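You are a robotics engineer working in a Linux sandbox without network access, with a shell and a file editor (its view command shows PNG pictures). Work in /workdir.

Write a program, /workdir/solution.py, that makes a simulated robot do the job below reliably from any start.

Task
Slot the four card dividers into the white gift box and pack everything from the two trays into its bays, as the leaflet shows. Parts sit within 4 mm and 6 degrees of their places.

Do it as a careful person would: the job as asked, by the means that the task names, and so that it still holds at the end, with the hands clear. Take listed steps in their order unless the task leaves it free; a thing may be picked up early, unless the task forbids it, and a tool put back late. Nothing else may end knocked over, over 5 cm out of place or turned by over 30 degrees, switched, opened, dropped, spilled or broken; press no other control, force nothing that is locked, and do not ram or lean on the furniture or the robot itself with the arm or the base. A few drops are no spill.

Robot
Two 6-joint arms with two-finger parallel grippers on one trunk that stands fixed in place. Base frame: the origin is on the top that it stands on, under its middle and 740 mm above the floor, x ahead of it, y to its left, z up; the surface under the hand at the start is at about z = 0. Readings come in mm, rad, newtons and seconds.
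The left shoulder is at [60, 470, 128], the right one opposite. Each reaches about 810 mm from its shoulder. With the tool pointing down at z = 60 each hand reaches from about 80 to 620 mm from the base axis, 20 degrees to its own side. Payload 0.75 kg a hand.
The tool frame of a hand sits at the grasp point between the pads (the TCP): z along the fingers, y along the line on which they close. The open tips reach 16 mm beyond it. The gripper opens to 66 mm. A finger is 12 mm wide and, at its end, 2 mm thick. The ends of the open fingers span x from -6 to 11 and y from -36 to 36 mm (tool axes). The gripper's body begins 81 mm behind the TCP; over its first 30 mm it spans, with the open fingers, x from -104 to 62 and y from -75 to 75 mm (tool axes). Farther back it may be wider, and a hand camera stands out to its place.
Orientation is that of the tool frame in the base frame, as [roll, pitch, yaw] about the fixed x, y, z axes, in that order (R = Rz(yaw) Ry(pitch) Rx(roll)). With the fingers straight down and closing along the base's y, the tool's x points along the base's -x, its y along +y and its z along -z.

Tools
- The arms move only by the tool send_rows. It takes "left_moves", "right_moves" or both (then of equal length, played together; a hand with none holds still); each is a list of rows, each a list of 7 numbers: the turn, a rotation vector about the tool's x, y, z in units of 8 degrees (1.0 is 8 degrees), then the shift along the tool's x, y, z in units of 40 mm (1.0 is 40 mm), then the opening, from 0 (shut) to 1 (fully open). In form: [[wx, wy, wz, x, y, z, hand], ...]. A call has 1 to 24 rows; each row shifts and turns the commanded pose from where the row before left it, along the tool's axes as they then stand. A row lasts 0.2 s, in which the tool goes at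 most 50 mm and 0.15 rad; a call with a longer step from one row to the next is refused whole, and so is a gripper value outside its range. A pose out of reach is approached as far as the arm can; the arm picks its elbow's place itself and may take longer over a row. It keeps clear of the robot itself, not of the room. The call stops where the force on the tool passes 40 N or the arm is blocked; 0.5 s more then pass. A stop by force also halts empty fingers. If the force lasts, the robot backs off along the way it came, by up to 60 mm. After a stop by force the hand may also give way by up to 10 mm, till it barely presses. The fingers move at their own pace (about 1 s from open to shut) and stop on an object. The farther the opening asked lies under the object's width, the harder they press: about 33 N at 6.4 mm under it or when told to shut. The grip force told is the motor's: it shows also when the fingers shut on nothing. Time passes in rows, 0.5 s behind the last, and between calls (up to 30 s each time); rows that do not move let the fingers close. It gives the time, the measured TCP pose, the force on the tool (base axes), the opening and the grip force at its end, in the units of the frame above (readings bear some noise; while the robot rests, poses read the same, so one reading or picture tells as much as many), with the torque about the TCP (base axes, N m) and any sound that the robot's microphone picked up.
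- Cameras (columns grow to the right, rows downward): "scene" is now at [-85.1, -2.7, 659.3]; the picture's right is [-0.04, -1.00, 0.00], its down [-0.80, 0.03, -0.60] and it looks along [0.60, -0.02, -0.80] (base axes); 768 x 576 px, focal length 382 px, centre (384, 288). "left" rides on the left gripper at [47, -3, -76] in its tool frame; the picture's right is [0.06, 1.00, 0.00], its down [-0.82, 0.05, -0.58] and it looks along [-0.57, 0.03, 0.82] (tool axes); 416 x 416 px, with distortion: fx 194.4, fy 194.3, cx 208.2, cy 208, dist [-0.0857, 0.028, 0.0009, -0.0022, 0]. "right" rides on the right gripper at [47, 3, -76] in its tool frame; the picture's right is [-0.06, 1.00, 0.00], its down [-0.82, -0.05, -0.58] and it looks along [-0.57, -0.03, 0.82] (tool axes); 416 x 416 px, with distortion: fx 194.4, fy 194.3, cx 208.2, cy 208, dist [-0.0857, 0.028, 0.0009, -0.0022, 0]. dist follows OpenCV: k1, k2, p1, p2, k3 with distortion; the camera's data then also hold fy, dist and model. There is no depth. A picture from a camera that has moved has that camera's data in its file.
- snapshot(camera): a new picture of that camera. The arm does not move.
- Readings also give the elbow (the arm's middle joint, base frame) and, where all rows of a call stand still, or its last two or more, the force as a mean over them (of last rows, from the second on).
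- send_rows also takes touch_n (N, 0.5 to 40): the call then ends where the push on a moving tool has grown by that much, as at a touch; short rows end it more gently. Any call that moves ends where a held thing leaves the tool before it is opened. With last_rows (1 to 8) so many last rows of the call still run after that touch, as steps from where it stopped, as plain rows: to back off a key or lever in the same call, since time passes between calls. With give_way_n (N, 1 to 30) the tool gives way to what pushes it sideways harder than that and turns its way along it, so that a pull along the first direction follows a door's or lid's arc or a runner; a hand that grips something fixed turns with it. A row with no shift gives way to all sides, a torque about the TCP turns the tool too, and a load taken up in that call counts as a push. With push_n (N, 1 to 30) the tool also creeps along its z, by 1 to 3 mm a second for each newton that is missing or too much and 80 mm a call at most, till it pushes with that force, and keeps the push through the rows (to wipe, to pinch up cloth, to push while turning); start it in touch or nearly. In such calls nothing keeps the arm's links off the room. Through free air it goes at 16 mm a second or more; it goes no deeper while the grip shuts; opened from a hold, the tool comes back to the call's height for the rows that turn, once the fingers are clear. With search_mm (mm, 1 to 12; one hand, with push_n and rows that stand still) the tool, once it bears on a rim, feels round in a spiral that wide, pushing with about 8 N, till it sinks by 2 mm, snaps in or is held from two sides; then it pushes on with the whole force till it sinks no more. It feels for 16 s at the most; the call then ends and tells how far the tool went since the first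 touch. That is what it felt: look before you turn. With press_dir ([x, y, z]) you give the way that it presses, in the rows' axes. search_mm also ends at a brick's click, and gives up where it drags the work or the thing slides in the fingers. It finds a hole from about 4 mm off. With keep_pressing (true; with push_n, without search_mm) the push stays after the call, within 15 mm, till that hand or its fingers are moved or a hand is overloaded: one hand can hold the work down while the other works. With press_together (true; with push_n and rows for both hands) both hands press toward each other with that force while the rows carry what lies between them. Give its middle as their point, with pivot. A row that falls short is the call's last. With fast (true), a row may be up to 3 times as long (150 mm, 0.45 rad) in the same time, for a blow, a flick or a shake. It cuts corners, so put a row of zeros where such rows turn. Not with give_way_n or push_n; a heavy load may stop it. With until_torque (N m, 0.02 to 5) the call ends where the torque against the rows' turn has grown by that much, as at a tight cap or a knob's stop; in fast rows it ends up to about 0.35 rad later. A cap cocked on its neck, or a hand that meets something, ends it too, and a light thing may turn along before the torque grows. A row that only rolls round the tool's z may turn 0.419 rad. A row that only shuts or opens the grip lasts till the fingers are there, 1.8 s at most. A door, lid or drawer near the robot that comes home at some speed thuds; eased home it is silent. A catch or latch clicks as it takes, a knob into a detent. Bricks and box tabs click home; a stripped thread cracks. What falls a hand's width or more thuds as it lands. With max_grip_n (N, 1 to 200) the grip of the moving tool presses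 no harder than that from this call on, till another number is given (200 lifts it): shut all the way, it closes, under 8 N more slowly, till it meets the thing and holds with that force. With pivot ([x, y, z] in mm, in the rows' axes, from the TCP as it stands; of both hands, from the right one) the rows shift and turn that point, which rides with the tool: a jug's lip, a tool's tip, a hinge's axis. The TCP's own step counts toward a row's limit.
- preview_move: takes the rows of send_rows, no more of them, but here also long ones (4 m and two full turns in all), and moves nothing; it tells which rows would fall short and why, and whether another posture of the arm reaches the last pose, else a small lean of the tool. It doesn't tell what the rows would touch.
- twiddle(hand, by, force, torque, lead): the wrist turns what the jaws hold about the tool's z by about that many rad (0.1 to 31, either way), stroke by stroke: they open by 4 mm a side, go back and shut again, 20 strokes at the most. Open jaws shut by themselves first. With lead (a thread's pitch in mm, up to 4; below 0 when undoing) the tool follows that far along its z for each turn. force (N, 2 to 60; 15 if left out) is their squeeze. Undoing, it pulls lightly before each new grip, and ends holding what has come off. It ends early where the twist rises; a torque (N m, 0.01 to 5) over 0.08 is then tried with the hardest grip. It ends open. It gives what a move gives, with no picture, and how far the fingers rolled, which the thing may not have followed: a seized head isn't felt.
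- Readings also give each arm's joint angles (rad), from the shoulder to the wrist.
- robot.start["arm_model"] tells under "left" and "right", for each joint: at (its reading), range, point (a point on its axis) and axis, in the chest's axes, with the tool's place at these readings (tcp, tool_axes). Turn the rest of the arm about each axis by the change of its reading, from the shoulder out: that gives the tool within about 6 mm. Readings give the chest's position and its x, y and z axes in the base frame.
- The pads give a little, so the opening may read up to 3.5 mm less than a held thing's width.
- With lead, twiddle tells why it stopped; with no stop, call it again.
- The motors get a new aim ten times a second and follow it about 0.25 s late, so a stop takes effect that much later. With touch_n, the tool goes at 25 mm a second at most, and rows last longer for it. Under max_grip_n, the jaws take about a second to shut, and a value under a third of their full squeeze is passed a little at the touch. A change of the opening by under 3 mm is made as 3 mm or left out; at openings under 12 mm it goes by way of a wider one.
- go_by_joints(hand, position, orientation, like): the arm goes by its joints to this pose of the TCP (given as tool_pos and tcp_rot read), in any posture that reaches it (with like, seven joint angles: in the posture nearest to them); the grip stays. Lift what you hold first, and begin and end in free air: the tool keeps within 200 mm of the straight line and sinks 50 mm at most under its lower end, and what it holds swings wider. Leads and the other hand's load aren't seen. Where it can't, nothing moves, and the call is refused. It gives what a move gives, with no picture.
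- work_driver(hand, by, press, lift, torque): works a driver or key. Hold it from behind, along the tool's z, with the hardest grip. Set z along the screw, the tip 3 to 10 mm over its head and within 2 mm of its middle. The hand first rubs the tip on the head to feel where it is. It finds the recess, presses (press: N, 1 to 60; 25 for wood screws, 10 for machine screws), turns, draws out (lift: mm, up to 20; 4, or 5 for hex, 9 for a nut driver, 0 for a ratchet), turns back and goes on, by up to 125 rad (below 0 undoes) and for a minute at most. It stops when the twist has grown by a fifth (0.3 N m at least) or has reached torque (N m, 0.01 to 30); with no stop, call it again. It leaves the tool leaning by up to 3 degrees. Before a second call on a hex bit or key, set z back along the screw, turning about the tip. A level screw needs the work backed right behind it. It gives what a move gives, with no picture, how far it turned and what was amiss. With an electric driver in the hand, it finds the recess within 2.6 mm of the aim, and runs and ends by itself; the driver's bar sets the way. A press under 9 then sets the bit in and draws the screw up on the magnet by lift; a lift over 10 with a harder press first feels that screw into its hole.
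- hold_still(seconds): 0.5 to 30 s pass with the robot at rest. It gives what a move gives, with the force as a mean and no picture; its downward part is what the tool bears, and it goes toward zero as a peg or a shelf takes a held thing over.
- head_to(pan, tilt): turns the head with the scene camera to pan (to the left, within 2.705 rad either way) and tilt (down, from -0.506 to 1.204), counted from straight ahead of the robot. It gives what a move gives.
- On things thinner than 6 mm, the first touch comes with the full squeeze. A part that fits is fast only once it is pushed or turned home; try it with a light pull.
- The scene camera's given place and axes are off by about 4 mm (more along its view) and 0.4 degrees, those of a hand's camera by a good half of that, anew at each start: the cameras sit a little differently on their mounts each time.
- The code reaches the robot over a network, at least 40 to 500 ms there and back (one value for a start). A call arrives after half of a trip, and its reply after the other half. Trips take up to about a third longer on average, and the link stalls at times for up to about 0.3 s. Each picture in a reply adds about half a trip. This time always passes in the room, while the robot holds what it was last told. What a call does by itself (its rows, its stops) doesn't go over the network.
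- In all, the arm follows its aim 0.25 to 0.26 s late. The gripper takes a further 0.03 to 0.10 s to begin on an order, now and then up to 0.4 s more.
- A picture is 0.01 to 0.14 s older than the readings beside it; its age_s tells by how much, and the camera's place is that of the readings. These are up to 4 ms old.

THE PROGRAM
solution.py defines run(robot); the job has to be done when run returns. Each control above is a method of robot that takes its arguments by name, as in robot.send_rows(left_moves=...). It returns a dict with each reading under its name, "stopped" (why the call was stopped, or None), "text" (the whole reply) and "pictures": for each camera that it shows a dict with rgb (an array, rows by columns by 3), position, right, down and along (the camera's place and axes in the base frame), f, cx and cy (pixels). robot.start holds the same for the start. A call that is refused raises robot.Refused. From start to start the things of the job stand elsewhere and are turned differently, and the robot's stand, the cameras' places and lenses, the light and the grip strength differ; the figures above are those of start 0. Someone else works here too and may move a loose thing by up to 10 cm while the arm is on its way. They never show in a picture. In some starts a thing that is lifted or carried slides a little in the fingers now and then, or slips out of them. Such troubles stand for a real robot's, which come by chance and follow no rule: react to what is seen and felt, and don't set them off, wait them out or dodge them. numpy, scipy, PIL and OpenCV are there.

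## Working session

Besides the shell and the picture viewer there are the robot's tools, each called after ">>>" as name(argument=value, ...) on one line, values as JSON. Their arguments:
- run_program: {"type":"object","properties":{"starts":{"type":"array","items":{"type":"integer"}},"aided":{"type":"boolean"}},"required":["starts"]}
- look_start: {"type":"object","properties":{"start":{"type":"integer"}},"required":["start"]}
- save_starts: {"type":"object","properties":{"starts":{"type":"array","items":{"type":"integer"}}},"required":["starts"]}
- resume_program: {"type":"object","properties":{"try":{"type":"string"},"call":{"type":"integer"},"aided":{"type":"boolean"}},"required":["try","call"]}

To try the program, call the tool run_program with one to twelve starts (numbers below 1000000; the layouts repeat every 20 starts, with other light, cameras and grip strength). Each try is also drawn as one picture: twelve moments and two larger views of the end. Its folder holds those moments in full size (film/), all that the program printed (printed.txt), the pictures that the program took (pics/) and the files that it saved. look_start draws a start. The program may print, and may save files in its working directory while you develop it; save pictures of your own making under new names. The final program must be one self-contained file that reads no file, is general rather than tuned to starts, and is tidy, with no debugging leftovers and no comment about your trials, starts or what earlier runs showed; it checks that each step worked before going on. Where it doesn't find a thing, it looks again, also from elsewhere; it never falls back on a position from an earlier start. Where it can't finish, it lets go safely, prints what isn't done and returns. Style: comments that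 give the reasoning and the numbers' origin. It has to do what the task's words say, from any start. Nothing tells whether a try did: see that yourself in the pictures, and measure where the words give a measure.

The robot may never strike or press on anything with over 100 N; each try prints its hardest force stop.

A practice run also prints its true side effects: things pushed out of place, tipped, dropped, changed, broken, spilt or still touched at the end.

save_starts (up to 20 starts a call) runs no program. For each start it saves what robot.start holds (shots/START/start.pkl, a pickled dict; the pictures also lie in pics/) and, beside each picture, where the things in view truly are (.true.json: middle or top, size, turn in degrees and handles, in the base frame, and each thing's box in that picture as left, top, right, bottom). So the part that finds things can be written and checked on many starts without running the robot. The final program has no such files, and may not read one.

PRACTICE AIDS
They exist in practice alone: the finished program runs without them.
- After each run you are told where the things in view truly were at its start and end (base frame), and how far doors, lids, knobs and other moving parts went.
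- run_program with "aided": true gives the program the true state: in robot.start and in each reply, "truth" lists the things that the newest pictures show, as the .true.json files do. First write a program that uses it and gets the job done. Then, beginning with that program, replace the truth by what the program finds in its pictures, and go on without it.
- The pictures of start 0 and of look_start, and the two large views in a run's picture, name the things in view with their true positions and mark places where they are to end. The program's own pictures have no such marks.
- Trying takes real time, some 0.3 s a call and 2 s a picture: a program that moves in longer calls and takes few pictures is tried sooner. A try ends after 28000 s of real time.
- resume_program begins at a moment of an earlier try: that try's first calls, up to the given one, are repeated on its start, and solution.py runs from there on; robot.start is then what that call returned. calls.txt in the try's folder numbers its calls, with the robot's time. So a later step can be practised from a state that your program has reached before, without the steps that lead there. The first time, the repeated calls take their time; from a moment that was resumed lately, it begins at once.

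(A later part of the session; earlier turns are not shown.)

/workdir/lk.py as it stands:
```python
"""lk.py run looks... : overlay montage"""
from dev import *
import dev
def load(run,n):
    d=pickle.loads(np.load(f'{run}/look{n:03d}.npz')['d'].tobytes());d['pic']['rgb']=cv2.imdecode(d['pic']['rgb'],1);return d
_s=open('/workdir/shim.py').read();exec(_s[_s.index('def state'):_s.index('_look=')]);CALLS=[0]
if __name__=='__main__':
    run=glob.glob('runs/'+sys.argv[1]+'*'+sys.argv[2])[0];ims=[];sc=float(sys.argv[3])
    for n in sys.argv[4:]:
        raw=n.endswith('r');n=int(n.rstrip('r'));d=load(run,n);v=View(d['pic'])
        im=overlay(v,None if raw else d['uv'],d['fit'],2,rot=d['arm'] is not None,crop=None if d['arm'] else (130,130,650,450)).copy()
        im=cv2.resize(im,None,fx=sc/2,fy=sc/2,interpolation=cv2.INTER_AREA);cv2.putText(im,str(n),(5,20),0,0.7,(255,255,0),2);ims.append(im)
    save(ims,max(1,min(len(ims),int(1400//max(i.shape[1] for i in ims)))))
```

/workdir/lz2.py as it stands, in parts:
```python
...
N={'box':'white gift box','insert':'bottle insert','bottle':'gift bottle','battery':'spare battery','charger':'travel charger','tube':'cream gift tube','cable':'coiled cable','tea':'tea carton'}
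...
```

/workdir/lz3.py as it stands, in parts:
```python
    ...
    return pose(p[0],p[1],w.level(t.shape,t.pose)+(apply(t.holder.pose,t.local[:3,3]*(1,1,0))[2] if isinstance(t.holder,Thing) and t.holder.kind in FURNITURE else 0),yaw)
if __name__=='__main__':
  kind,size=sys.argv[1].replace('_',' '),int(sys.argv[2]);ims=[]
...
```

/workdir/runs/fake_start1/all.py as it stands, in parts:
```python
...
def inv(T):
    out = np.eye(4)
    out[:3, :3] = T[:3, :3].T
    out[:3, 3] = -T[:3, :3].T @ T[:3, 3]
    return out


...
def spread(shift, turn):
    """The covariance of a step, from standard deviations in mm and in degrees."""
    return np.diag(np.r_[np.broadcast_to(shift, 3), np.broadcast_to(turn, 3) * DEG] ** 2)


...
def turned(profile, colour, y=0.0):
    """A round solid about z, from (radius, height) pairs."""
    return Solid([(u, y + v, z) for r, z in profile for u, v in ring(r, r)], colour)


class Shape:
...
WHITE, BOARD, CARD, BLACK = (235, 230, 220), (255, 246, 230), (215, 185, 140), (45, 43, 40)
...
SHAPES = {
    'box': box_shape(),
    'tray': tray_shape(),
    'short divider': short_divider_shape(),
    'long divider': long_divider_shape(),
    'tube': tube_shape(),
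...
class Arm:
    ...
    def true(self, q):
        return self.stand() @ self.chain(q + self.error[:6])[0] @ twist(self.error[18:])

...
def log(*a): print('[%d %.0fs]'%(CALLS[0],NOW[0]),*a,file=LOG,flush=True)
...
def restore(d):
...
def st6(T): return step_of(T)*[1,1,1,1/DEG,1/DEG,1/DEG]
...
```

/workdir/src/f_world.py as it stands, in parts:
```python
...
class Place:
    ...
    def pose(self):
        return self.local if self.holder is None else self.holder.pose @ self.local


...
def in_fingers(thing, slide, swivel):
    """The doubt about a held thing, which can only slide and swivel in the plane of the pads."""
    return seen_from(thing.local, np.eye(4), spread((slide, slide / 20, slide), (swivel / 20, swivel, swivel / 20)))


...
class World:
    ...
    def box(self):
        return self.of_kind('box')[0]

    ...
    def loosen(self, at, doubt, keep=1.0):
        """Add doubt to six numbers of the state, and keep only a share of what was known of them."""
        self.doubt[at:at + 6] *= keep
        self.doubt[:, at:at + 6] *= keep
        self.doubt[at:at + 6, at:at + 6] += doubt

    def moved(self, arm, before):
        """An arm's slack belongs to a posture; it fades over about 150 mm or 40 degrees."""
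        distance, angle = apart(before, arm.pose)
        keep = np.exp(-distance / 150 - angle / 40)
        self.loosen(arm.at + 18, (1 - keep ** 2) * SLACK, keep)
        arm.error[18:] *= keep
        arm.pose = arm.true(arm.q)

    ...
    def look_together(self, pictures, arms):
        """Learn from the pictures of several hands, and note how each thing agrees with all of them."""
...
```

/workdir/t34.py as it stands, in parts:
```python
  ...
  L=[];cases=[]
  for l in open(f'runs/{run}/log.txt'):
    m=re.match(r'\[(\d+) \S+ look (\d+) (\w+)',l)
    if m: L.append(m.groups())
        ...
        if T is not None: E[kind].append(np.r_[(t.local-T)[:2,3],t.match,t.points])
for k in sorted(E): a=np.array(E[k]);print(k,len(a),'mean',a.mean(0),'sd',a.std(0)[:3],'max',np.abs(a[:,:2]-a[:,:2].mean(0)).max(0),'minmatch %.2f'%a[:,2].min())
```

View /workdir/v/a.png

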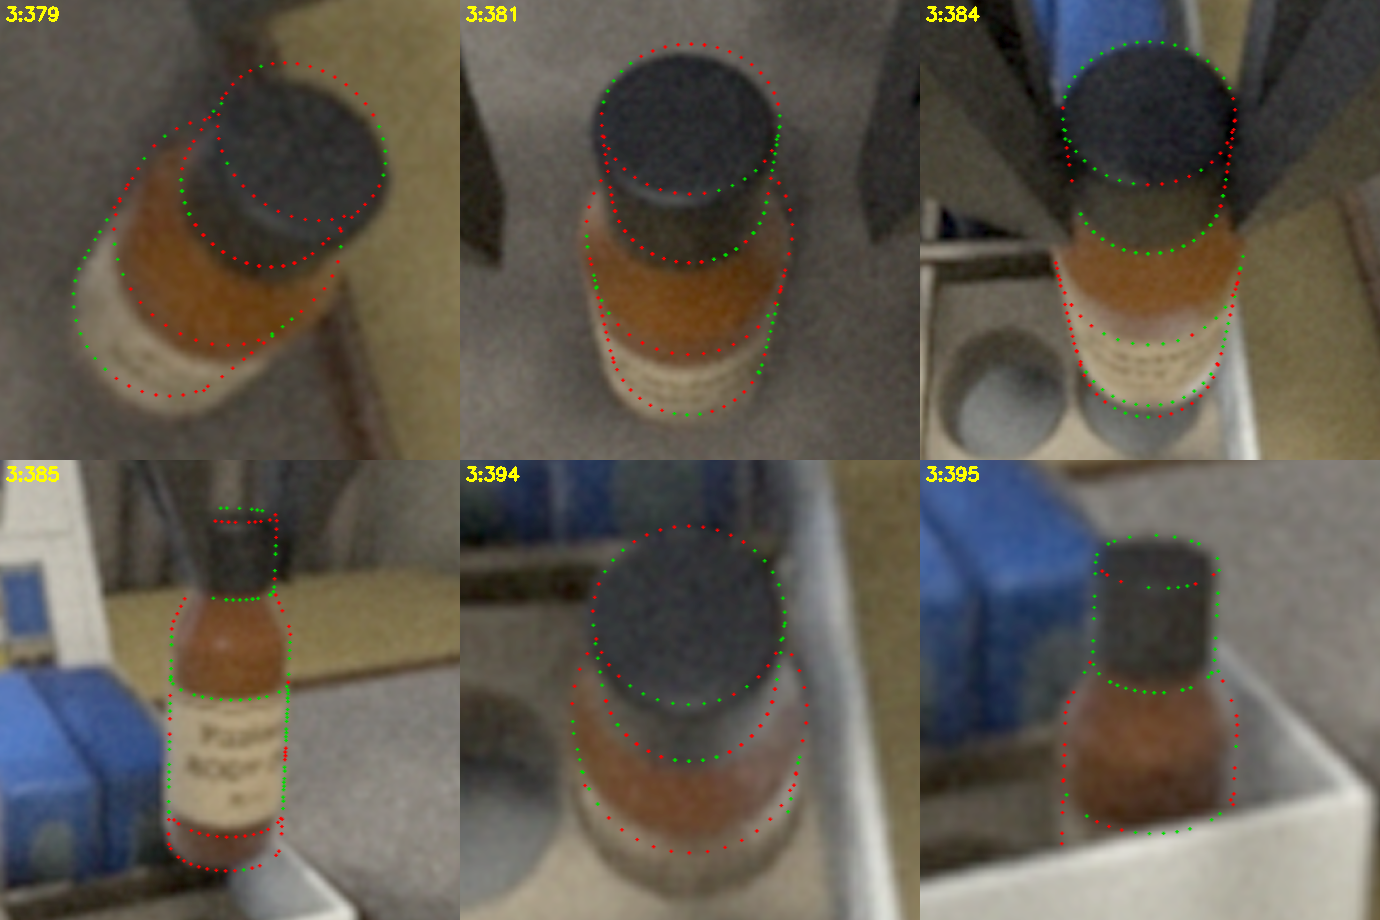

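```bash
cd /workdir && cat > t46.py <<'EOF'
"""in-hand bias: replay the inspections of each delivery into the box"""
from lz2 import *
import re,collections,dev
def cases(kinds,runs):
  out=[]
  for run in runs:
    cur=None;L=[]
    for l in open(f'runs/{run}/log.txt'):
        m=re.match(r'\[(\d+) \S+ look (\d+) (\w+)',l)
        if m: L.append(m.groups())
        if 'gripped' in l: cur=[]
        m=re.match(r'\[(\d+) \S+ inspect',l)
        if m and cur is not None: cur.append(list({a:int(n) for c,n,a in L if c==m.group(1)}.values()))
        m=re.match(r'\[(\d+) \S+ PLACED ([a-z ]+) \d',l)
        if m and cur and m.group(2) in kinds and len(cur[0])==2: out.append((run,m.group(2),[[load('runs/'+run,n) for n in ns] for ns in cur[:4]]))
  return out
def replay(C):
  E=collections.defaultdict(list)
  for run,kind,DD in C:
    w=restore(DD[0][0]['before']);t=next(t for t in w.things if isinstance(t.holder,Arm));seat=t.local
    for i,D in enumerate(DD):
        if i:
            for a,v in zip(w.arms,D[0]['before']['arms']): b=a.pose;a.q=v['q'];a.width=v['width'];a.pose=a.true(a.q);w.moved(a,b)
            w.loosen(t.at,in_fingers(t,0.1,0.1));w.loosen(w.box.at,spread((0.5,0.5,0),(0,0,0.2)))
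        w.look_together([d['pic'] for d in D],[next(x for x in w.arms if x.side==d['arm']) for d in D])
        tr=D[0]['truth'];tr=tr['things'] if isinstance(tr,dict) else tr;c=[x for x in tr if x['name']==N.get(kind,kind)];b=[x for x in tr if x['name']==N['box']]
        if i and c and b:
            x=min(c,key=lambda x:np.linalg.norm(x['centre']-t.middle));E[kind].append(np.r_[w.box.pose[:3,:3].T@(t.middle-w.box.middle-x['centre']+b[0]['centre']),st6(inv(seat)@t.local)[[0,2,4]],t.match])
  for k in E: a=np.array(E[k]);print(k,len(a),'est-true',a.mean(0)[:3],'sd',a.std(0)[:3],'slid x,z,pitch',a.mean(0)[3:6],'match %.2f'%a.mean(0)[6])
RUNS=['021_start3','021_start4','021_start5']
if __name__=='__main__':
  replay(cases(['tube','charger','insert','cable','tea','battery'],RUNS))
  C=cases(['bottle'],RUNS)
  for lo,hi,r in ((9,43.5,14.4),(11.5,43.5,14.4),(11.5,43.5,14.1),(11.5,43.5,14.7),(11.5,44.5,14.4),(13,43.5,14.4)):
    SHAPES['bottle']=Shape([turned([(r-.1, 0), (r-.1, 56.5), (10, 66)], (145, 82, 40)), turned([(10, 66), (10, 84)], BLACK),turned([(r, lo), (r, hi)], (230, 200, 150))], is_round=True)
    print(lo,hi,r,end=' ');replay(C)
EOF
python3 t46.py; rm -f v/a.png; python3 lz3.py cable 460 021:3:271r 021:3:278 021:3:279 021:3:280 021:3:287 021:3:288
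```

```text
tube 18 est-true [ 1.08 -0.15 -1.04] sd [0.46 0.59 0.43] slid x,z,pitch [ 0.63 -1.15  0.21] match 0.50
charger 18 est-true [ 0.67  0.16 -0.5 ] sd [0.51 0.44 0.51] slid x,z,pitch [ 0.45 -0.3  -0.06] match 0.70
insert 9 est-true [-0.46  0.21  0.68] sd [0.38 0.23 0.38] slid x,z,pitch [ 0.17 -0.37 -0.29] match 0.55
cable 9 est-true [-0.14  1.08 -0.19] sd [0.44 0.69 0.41] slid x,z,pitch [-0.24  0.08  1.35] match 0.39
tea 9 est-true [ 0.25 -0.36 -0.54] sd [0.26 0.61 0.52] slid x,z,pitch [ 0.11 -0.84 -0.14] match 0.68
battery 21 est-true [ 0.58 -1.07 -1.35] sd [0.48 0.91 0.51] slid x,z,pitch [0.11 0.11 0.1 ] match 0.60
9 43.5 14.4 bottle 18 est-true [-0.64  0.17  0.4 ] sd [0.75 0.48 0.42] slid x,z,pitch [-1.28 -0.13  1.12] match 0.49
11.5 43.5 14.4 bottle 18 est-true [-0.45  0.13  0.41] sd [1.11 0.52 0.42] slid x,z,pitch [-0.79 -0.09  0.73] match 0.50
11.5 43.5 14.1 bottle 18 est-true [-0.58 -0.02  0.37] sd [1.09 0.54 0.43] slid x,z,pitch [-1.08 -0.1   0.94] match 0.50
11.5 43.5 14.7 bottle 18 est-true [-0.63  0.34  0.51] sd [0.73 0.41 0.41] slid x,z,pitch [-1.16 -0.04  1.  ] match 0.49
11.5 44.5 14.4 bottle 18 est-true [-0.61  0.19  0.2 ] sd [1.17 0.59 0.43] slid x,z,pitch [-1.2  -0.23  1.08] match 0.51
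13 43.5 14.4 bottle 18 est-true [-0.34  0.03  0.06] sd [1.09 0.41 0.44] slid x,z,pitch [-0.68 -0.37  0.73] match 0.48
021:3:271r [-0.25 -0.43  0.56 -1.87  0.95  0.42] 3.2698166865255494
021:3:278 [-0.47  0.89 -0.32  0.01 -1.63 -0.55] 0.0
021:3:279 [0. 0. 0. 0. 0. 0.] 95.55142443541756
021:3:280 [0. 0. 0. 0. 0. 0.] 95.94020719251681
021:3:287 [-0.74  0.99 -0.01 -0.26  0.22 -0.85] 3.913911187317981
021:3:288 [-0.71  1.03 -0.07 -0.24  0.19 -0.85] 3.900575578653695
```

View /workdir/v/a.png

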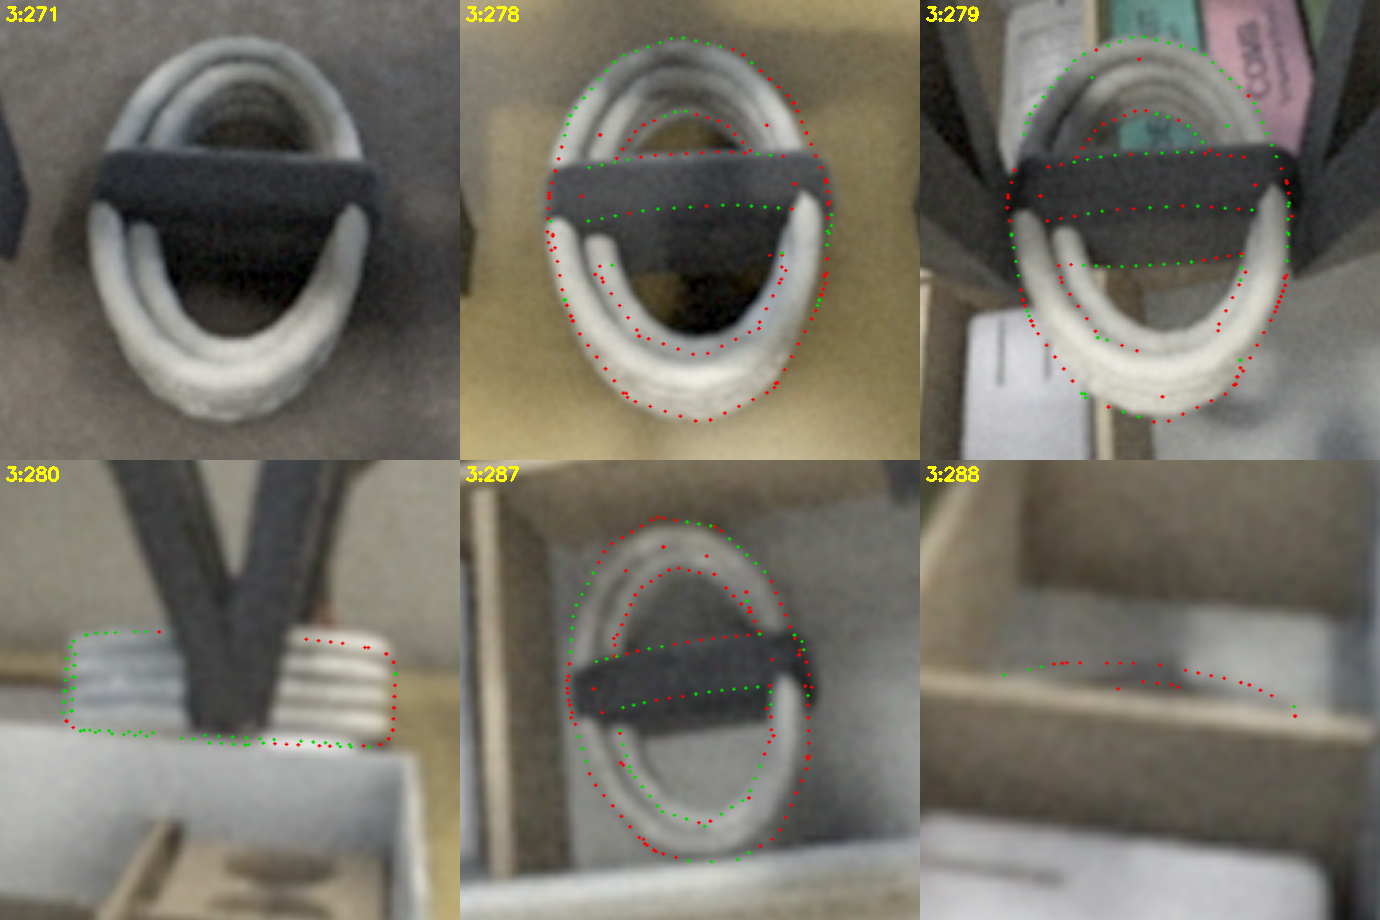

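```bash
cd /workdir && wc -l src/*.py && cat src/a_geom.py src/b_view.py
```

```text
   246 src/a_geom.py
   176 src/b_view.py
   100 src/c_things.py
   192 src/d_arm.py
   110 src/e_find.py
   308 src/f_world.py
   141 src/g_rig.py
   158 src/h_survey.py
   183 src/i_plan.py
   275 src/j_skills.py
   123 src/k_job.py
  2012 total
import itertools

import cv2
import numpy as np
from scipy.linalg import block_diag
from scipy.spatial import ConvexHull
from scipy.spatial.transform import Rotation

DEG = np.pi / 180


class Trouble(Exception):
    """A step did not work out; the text says which."""


# ----------------------------------------------------------------------------
# Poses: 4 x 4 matrices, lengths in mm
# ----------------------------------------------------------------------------
def pose(x=0.0, y=0.0, z=0.0, yaw=0.0, pitch=0.0, roll=0.0):
    """A pose from a place and from turns in degrees (roll first, yaw last)."""
    T = np.eye(4)
    T[:3, :3] = Rotation.from_euler('xyz', [roll, pitch, yaw], degrees=True).as_matrix()
    T[:3, 3] = x, y, z
    return T


def inv(T):
    out = np.eye(4)
    out[:3, :3] = T[:3, :3].T
    out[:3, 3] = -T[:3, :3].T @ T[:3, 3]
    return out


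def apply(T, points):
    return np.asarray(points, float) @ T[:3, :3].T + T[:3, 3]


def twist(step):
    """The pose of a small step: a shift in mm and a rotation vector."""
    T = np.eye(4)
    T[:3, :3] = cv2.Rodrigues(np.array(step[3:], float))[0]
    T[:3, 3] = step[:3]
    return T


def step_of(T):
    return np.r_[T[:3, 3], Rotation.from_matrix(T[:3, :3]).as_rotvec()]


def adjoint(T):
    """Turns a small step of the frame T into the same motion of the frame it is given in."""
    out = np.zeros((6, 6))
    out[:3, :3] = out[3:, 3:] = T[:3, :3]
    out[:3, 3:] = np.cross(T[:3, 3], T[:3, :3].T).T
    return out


def shifted(T, shift):
    out = T.copy()
    out[:3, 3] += shift
    return out


def raised(T, height):
    return shifted(T, (0, 0, height))


def between(A, B, share):
    return A @ twist(share * step_of(inv(A) @ B))


def apart(A, B):
    """The distance in mm and the angle in degrees between two poses."""
    step = step_of(inv(A) @ B)
    return np.linalg.norm(step[:3]), np.linalg.norm(step[3:]) / DEG


def yaw_of(T):
    return np.arctan2(T[1, 0], T[0, 0]) / DEG


def tilt_of(T):
    return np.arccos(min(1.0, T[2, 2])) / DEG


def unit(v):
    return v / np.maximum(np.linalg.norm(v, axis=-1, keepdims=True), 1e-9)


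def spread(shift, turn):
    """The covariance of a step, from standard deviations in mm and in degrees."""
    return np.diag(np.r_[np.broadcast_to(shift, 3), np.broadcast_to(turn, 3) * DEG] ** 2)


def seen_from(T, frame, doubt):
    """The covariance of a step of T, from that of a frame that moves with it."""
    change = adjoint(inv(T) @ frame)
    return change @ doubt @ change.T


def about(point, turn):
    """The motion that turns about a point."""
    return pose(*point) @ turn @ inv(pose(*point))


# ----------------------------------------------------------------------------
# Shapes: every thing is a few convex solids with a rough colour
# ----------------------------------------------------------------------------
class Solid:
    """The convex hull of some points, with samples along its edges."""

    def __init__(self, points, colour=(30, 30, 30), spacing=2.0):
        self.points = np.array(points, float)
        self.colour, self.spacing = np.array(colour, float), spacing
        hull = ConvexHull(self.points)
        self.planes = np.unique(np.round(hull.equations, 5) + 0.0, axis=0)
        self.low, self.high = self.points.min(0), self.points.max(0)
        self.middle = (self.low + self.high) / 2
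        self.radius = np.linalg.norm(self.points - self.middle, axis=1).max()
        rows = []
        for face, (corners, beside) in enumerate(zip(hull.simplices, hull.neighbors)):
            for k, other in enumerate(beside):
                n1, n2 = hull.equations[face, :3], hull.equations[other, :3]
                if other < face or n1 @ n2 > 0.9999:
                    continue
                a, b = np.delete(corners, k)
                length = np.linalg.norm(self.points[a] - self.points[b])
                count = max(1, int(round(length / spacing)))
                rows += [[a, b, (i + 0.5) / count, length / count, *n1, *n2] for i in range(count)]
        self.samples = np.array(rows)

    def edges(self):
        """Rows of place, direction, length, and the normals of the two faces."""
        a, b = (self.points[self.samples[:, k].astype(int)] for k in (0, 1))
        return np.c_[a + (b - a) * self.samples[:, 2:3], unit(b - a), self.samples[:, 3:]]

    def enter(self, origin, rays):
        """How far along each ray it is hit (inf: missed), and the normal there."""
        outside = self.planes[:, :3] @ origin + self.planes[:, 3]
        slope = rays @ self.planes[:, :3].T
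        slope[np.abs(slope) < 1e-9] = 1e-9
        far = -outside / slope
        way_in = np.where(slope < 0, far, -np.inf)
        face = way_in.argmax(1)
        near = way_in[np.arange(len(rays)), face]
        hit = (near > 0) & (near <= np.where(slope > 0, far, np.inf).min(1))
        return np.where(hit, near, np.inf), self.planes[face, :3]


def block(xs, ys, zs, colour=(30, 30, 30), round_off=0.0, spacing=2.0):
    """A cuboid; its edges may be rounded off with a radius."""
    if not round_off:
        return Solid(list(itertools.product(xs, ys, zs)), colour, spacing)
    ball = np.maximum(np.eye(3), np.tan(22.5 * DEG))
    limits = np.sort([xs, ys, zs], axis=1)
    points = []
    for corner in itertools.product((0, 1), repeat=3):
        sign = 2 * np.array(corner) - 1
        points += [limits[range(3), corner] + sign * round_off * (b - 1) for b in ball]
    return Solid(points, colour, spacing)


def ring(rx, ry, count=20):
    turn = (np.arange(count) + 0.5) * 2 * np.pi / count
    return np.c_[rx * np.cos(turn), ry * np.sin(turn)]


def turned(profile, colour, y=0.0):
    """A round solid about z, from (radius, height) pairs."""
    return Solid([(u, y + v, z) for r, z in profile for u, v in ring(r, r)], colour)


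class Shape:
    def __init__(self, solids, is_round=False):
        self.solids, self.is_round = solids, is_round  # a round shape doesn't show a turn about its z
        self.edges = np.vstack([s.edges() for s in solids])
        self.corners = np.vstack([s.points for s in solids])
        self.frame = np.vstack([self.corners, self.edges[:, :3]])
        self.low, self.high = self.corners.min(0), self.corners.max(0)
        self.middle = (self.low + self.high) / 2
        self.radius = np.linalg.norm(self.corners - self.middle, axis=1).max()

    def distance(self, points, limit):
        """How far the nearest of the points lies outside (below 0: inside), up to a limit."""
        points = points[((points > self.low - limit) & (points < self.high + limit)).all(1)]
        for solid in self.solids if len(points) else ():
            near = points[((points > solid.low - limit) & (points < solid.high + limit)).all(1)]
            if len(near):
                limit = min(limit, (near @ solid.planes[:, :3].T + solid.planes[:, 3]).max(1).min())
        return limit


def joined(bodies):
    """One shape from several (shape, pose) bodies."""
    return Shape([Solid(apply(T, solid.points), solid.colour, solid.spacing) for shape, T in bodies
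                  for solid in shape.solids])


def lowest(shape, T):
    return apply(T, shape.corners)[:, 2].min()


def gap(some, others, limit=10.0):
    """The least distance between two lists of (shape, pose) bodies, up to a limit."""
    for (a, A), (b, B) in itertools.product(some, others):
        T = inv(B) @ A
        middle = apply(T, a.middle)
        if np.linalg.norm(middle - np.clip(middle, b.low, b.high)) < a.radius + max(limit, 0):
            reach = max(limit, 0.1)
            limit = min(limit, b.distance(apply(T, a.frame), reach), a.distance(apply(inv(T), b.frame), reach))
    return limit


def near_sphere(origin, rays, middle, radius):
    to = middle - origin
    along = rays @ to
    return (to @ to - along ** 2 < radius ** 2) & (along > -radius)


TABLE = (175, 143, 80)
DARK = 20.0  # added to colours before their log, so that grain in black parts makes no edges


def cast(bodies, origin, rays):
    """Trace unit rays through (shape, pose) bodies and onto the table.

    Gives the depth, the number of the body hit (-1: none), the log of the colour there, and how much
    the face looks up. The light comes from above, so that makes it brighter.
    """
    depth = np.where(rays[:, 2] < -1e-3, -origin[2] / np.minimum(rays[:, 2], -1e-3), np.inf)
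    owner, up = np.full(len(rays), -1), np.ones(len(rays))
    colour = np.tile(TABLE, (len(rays), 1)).astype(float)
    for number, (shape, T) in enumerate(bodies):
        close = np.flatnonzero(near_sphere(origin, rays, apply(T, shape.middle), shape.radius))
        if not len(close):
            continue
        start, local = apply(inv(T), origin), rays[close] @ T[:3, :3]
        for solid in shape.solids:
            near = near_sphere(start, local, solid.middle, solid.radius)
            if near.any():
                far, normal = solid.enter(start, local[near])
                first = far < depth[close[near]]
                some = close[near][first]
                depth[some], owner[some] = far[first], number
                colour[some], up[some] = solid.colour, np.maximum(normal[first] @ T[2, :3], 0)
    return depth, owner, np.log(colour * (0.55 + 0.45 * up)[:, None] + DARK), up


# ----------------------------------------------------------------------------
# Pictures, and the edges of shapes in them
# ----------------------------------------------------------------------------
class View:
    """One picture. T is the camera's pose (x right, y down, z along)."""

    def __init__(self, picture):
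        self.rgb = np.asarray(picture['rgb'])
        self.smooth = cv2.GaussianBlur(self.rgb.astype(np.float32), (0, 0), 0.5) + np.float32(DARK)
        self.f = np.array([picture['f'], picture.get('fy', picture['f'])], float)
        # The centre is given from the picture's corner; arrays count from the first pixel's middle.
        self.centre = np.array([picture['cx'], picture['cy']], float) - 0.5
        self.dist = np.asarray(picture.get('dist', np.zeros(5)), float)
        axes = np.array([picture['right'], picture['down'], picture['along']], float).T
        self.T = np.eye(4)
        self.T[:3, :3] = Rotation.from_matrix(axes).as_matrix()
        self.T[:3, 3] = picture['position']
        # Only the hands' cameras distort, and the gripper's body may cover their last rows.
        self.size = np.array(self.rgb.shape[1::-1]) * (1, 0.87 if self.dist.any() else 1)

    def pixel(self, points):
        """Project points that are given in the camera's own axes."""
        depth = np.maximum(points[..., 2], 1.0)
        x, y = points[..., 0] / depth, points[..., 1] / depth
        if self.dist.any():
            # Far outside the lens's field its polynomial means nothing, so it is capped there.
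            r2 = np.minimum(x * x + y * y, 3.0)
            k1, k2, p1, p2, k3 = self.dist
            gain = 1 + r2 * (k1 + r2 * (k2 + r2 * k3))
            x, y = (x * gain + 2 * p1 * x * y + p2 * (r2 + 2 * x * x),
                    y * gain + 2 * p2 * x * y + p1 * (r2 + 2 * y * y))
        return np.stack([x, y], -1) * self.f + self.centre

    def project(self, points):
        return self.pixel(apply(inv(self.T), points))

    def sees(self, uv, margin=3):
        return ((uv >= margin) & (uv <= self.size - 1 - margin)).all(-1)


def sample(image, uv):
    """An image's values between its pixels. OpenCV takes the places in rows of limited length."""
    flat = uv.reshape(-1, 2).astype(np.float32)
    padded = np.r_[flat, np.zeros((-len(flat) % 1024 or 1024, 2), np.float32)].reshape(-1, 1024, 2)
    values = cv2.remap(image, padded, None, cv2.INTER_LINEAR, borderMode=cv2.BORDER_REPLICATE)
    return values.reshape(-1, *image.shape[2:])[:len(flat)].reshape(*uv.shape[:-1], *image.shape[2:])


def telling_change(changes):
    """The mix of colour channels that best shows each of some changes of log colour.

    A shadow easily reverses a small change of brightness, so there the change of hue counts.
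    """
    bright = changes.mean(1, keepdims=True)
    hue = changes - bright
    small = np.clip((hue ** 2).sum(1, keepdims=True), 1e-9, 0.15 ** 2)
    return unit(hue + bright ** 5 / (bright ** 4 + small ** 2)) / np.sqrt(3)


class Outline:
    """Points on the visible edges of the wanted bodies, as a view should show them.

    For each point: its body, its place on that body, its pixel, the edge's normal in the
    picture, and the colours and bodies expected before and behind the edge along that normal.
    """

    def __init__(self, view, bodies, wanted, spacing=3.0):
        origin, rows = view.T[:3, 3], []
        for number in wanted:
            shape, T = bodies[number]
            e = shape.edges
            sight = e[:, :3] - apply(inv(T), origin)
            front1, front2 = (sight * e[:, 7:10]).sum(1) < 0, (sight * e[:, 10:13]).sum(1) < 0
            crease = (e[:, 7:10] * e[:, 10:13]).sum(1) < 0.6
            index = np.flatnonzero((front1 != front2) | (crease & front1))
            to_camera = inv(view.T) @ T
            P, tangent = apply(to_camera, e[index, :3]), e[index, 3:6] @ to_camera[:3, :3].T
            uv = view.pixel(P)
            run = (view.pixel(P + 0.1 * tangent) - uv) * 10
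            length = np.linalg.norm(run, axis=1) * e[index, 6] * ((P[:, 2] > 15) & view.sees(uv))
            keep = np.diff(np.floor(np.r_[0, np.cumsum(length)] / spacing)) > 0
            rows.append(np.c_[np.full(len(P), number), index, e[index, :3], P, tangent, uv, unit(run)][keep])
        rows = np.vstack(rows)
        body, P, uv = rows[:, 0].astype(int), rows[:, 5:8], rows[:, 11:13]
        normal = np.c_[-rows[:, 14], rows[:, 13]]
        across = unit(np.cross(P, rows[:, 8:11]))
        across *= np.sign(((view.pixel(P + 0.1 * across) - uv) * normal).sum(1))[:, None]
        # One ray meets the edge, and one passes 0.6 px to either side of it.
        rays = np.vstack([unit(unit(P) + side * 0.6 / view.f[0] * across) for side in (0, -1, 1)])
        rays = rays @ view.T[:3, :3].T
        depth, owner, colour, up = (np.array(np.split(values, 3)) for values in cast(bodies, origin, rays))
        distance = np.linalg.norm(P, axis=1)
        # What lies close behind the edge of a light top face is in the thing's shade: darker by a third, as measured.
        shady = (np.abs(depth[1:] - distance - 32) < 28) & (up[:0:-1] > 0.6) & (colour[:0:-1].mean(2) > np.log(110))
        colour[1:][shady] -= 0.35
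        change = telling_change(colour[2] - colour[1])
        contrast = (change * (colour[2] - colour[1])).sum(1)
        keep = (depth[0] > distance - 0.8) & (contrast > 0.08) & (owner[1:] == body).any(0)
        # Where a thing stands on something, its edge is lost in the shade of the corner.
        foot = (rows[:, 4] < 1.5) & (depth[1:].max(0) < distance + 5)
        keep &= ~foot
        self.body, self.index, self.local = body[keep], rows[keep, 1].astype(int), rows[keep, 2:5]
        self.uv, self.normal = uv[keep], normal[keep]
        self.colours, self.owners = colour[1:, keep], owner[1:, keep]
        self.change, self.contrast = change[keep], contrast[keep]

    def keep(self, which):
        for name in ('body', 'index', 'local', 'uv', 'normal', 'change', 'contrast'):
            setattr(self, name, getattr(self, name)[which])
        self.colours, self.owners = self.colours[:, which], self.owners[:, which]

    def points(self, bodies):
        poses = np.array([T for _, T in bodies])[self.body]
        return np.einsum('nij,nj->ni', poses[:, :3, :3], self.local) + poses[:, :3, 3]

    def motion(self, view, bodies):
        """Project anew; tell how far each point moves along its normal for a step of its body
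        and for one of the camera."""
        P = apply(inv(view.T), self.points(bodies))
        self.uv = view.pixel(P)
        pull = np.stack([((view.pixel(P + 0.05 * axis) - self.uv) * self.normal).sum(1) / 0.05
                         for axis in np.eye(3)], 1)
        turns = np.array([T[:3, :3] for _, T in bodies])[self.body]
        on_body = np.einsum('nji,nj->ni', turns, pull @ view.T[:3, :3].T)
        by_turn = np.cross(self.local, on_body)
        by_turn[np.array([shape.is_round for shape, _ in bodies])[self.body], 2] = 0
        return np.c_[on_body, by_turn], -np.c_[pull, np.cross(P, pull)]

    def seen(self, view):
        """The log of the colours that the picture has on both sides of each point."""
        return np.log(sample(view.smooth, np.stack([self.uv + k * self.normal for k in (-1.5, 1.5)]))) - view.tint

    def find_edges(self, view, reach):
        """Up to four edges within reach px of each point: their offsets and worth (0 to 1)."""
        reach = np.broadcast_to(reach, len(self.uv))[:, None]
        far = np.ceil(reach.max(initial=1.0)) + 1
        offsets = np.arange(-far, far + 0.1, 0.5)
        along = np.c_[self.normal[:, 1], -self.normal[:, 0]]
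        line = self.uv[:, None] + self.normal[:, None] * offsets[:, None]
        profile = sum(sample(view.smooth, line + along[:, None] * k) for k in (-1.2, 0, 1.2)) / 3
        # Blur acts on the plain values, so they place an edge; their log weighs it, in shade too.
        plain, log = (np.einsum('nkc,nc->nk', values, self.change) for values in (profile, np.log(profile)))
        slope = plain[:, 2:] - plain[:, :-2]
        before, here, after = slope[:, :-2], slope[:, 1:-1], slope[:, 2:]
        bend = np.minimum(before - 2 * here + after, -1e-9)
        place = offsets[2:-2] + 0.25 * np.clip((before - after) / bend, -1, 1)
        # A sharp edge spreads over about 3 px, and shade may take half of its contrast.
        strong = np.clip(self.contrast / 7, 0.025, 0.09)[:, None]
        worth = np.clip((log[:, 3:-1] - log[:, 1:-3] - 0.008) / strong, 0, 1)
        worth *= (here >= before) & (here > after) & (np.abs(place) <= reach) & view.sees(line[:, 2:-2], 1)
        best = np.argsort(-worth * (1 - 0.05 * np.abs(place) / reach), axis=1)[:, :4]
        return np.take_along_axis(place, best, 1), np.take_along_axis(worth, best, 1)


def settle(design, places, worth, information, offset, widths):
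    """Robust least squares: the step that puts the points on edges found near them.

    Each point is shared among its edges by how well they agree; the width of that agreement
    shrinks from pass to pass. `information` and `offset` are the prior: the weight of, and the
    way back to, what was believed before. Also gives the new information and each point's fit.
    """
    step = np.zeros(design.shape[1])
    for width in widths:
        width = np.broadcast_to(width, len(places))
        miss = places - (design @ step)[:, None]
        share = worth * np.exp(-0.5 * (miss / width[:, None]) ** 2)
        share /= share.sum(1, keepdims=True) + 0.25
        # Errors along one edge go together: seven points count as one of 0.4 px.
        weight = share.sum(1) / (7 * np.maximum(0.4, 0.5 * width) ** 2)
        aim = (share * places).sum(1) / (share.sum(1) + 1e-9)
        normal = design.T @ (design * weight[:, None]) + information
        step = np.linalg.solve(normal, design.T @ (weight * aim) + information @ offset)
    miss = places - (design @ step)[:, None]
    return step, normal, (worth * np.exp(-0.5 * (miss / 0.9) ** 2)).max(1, initial=0)
```

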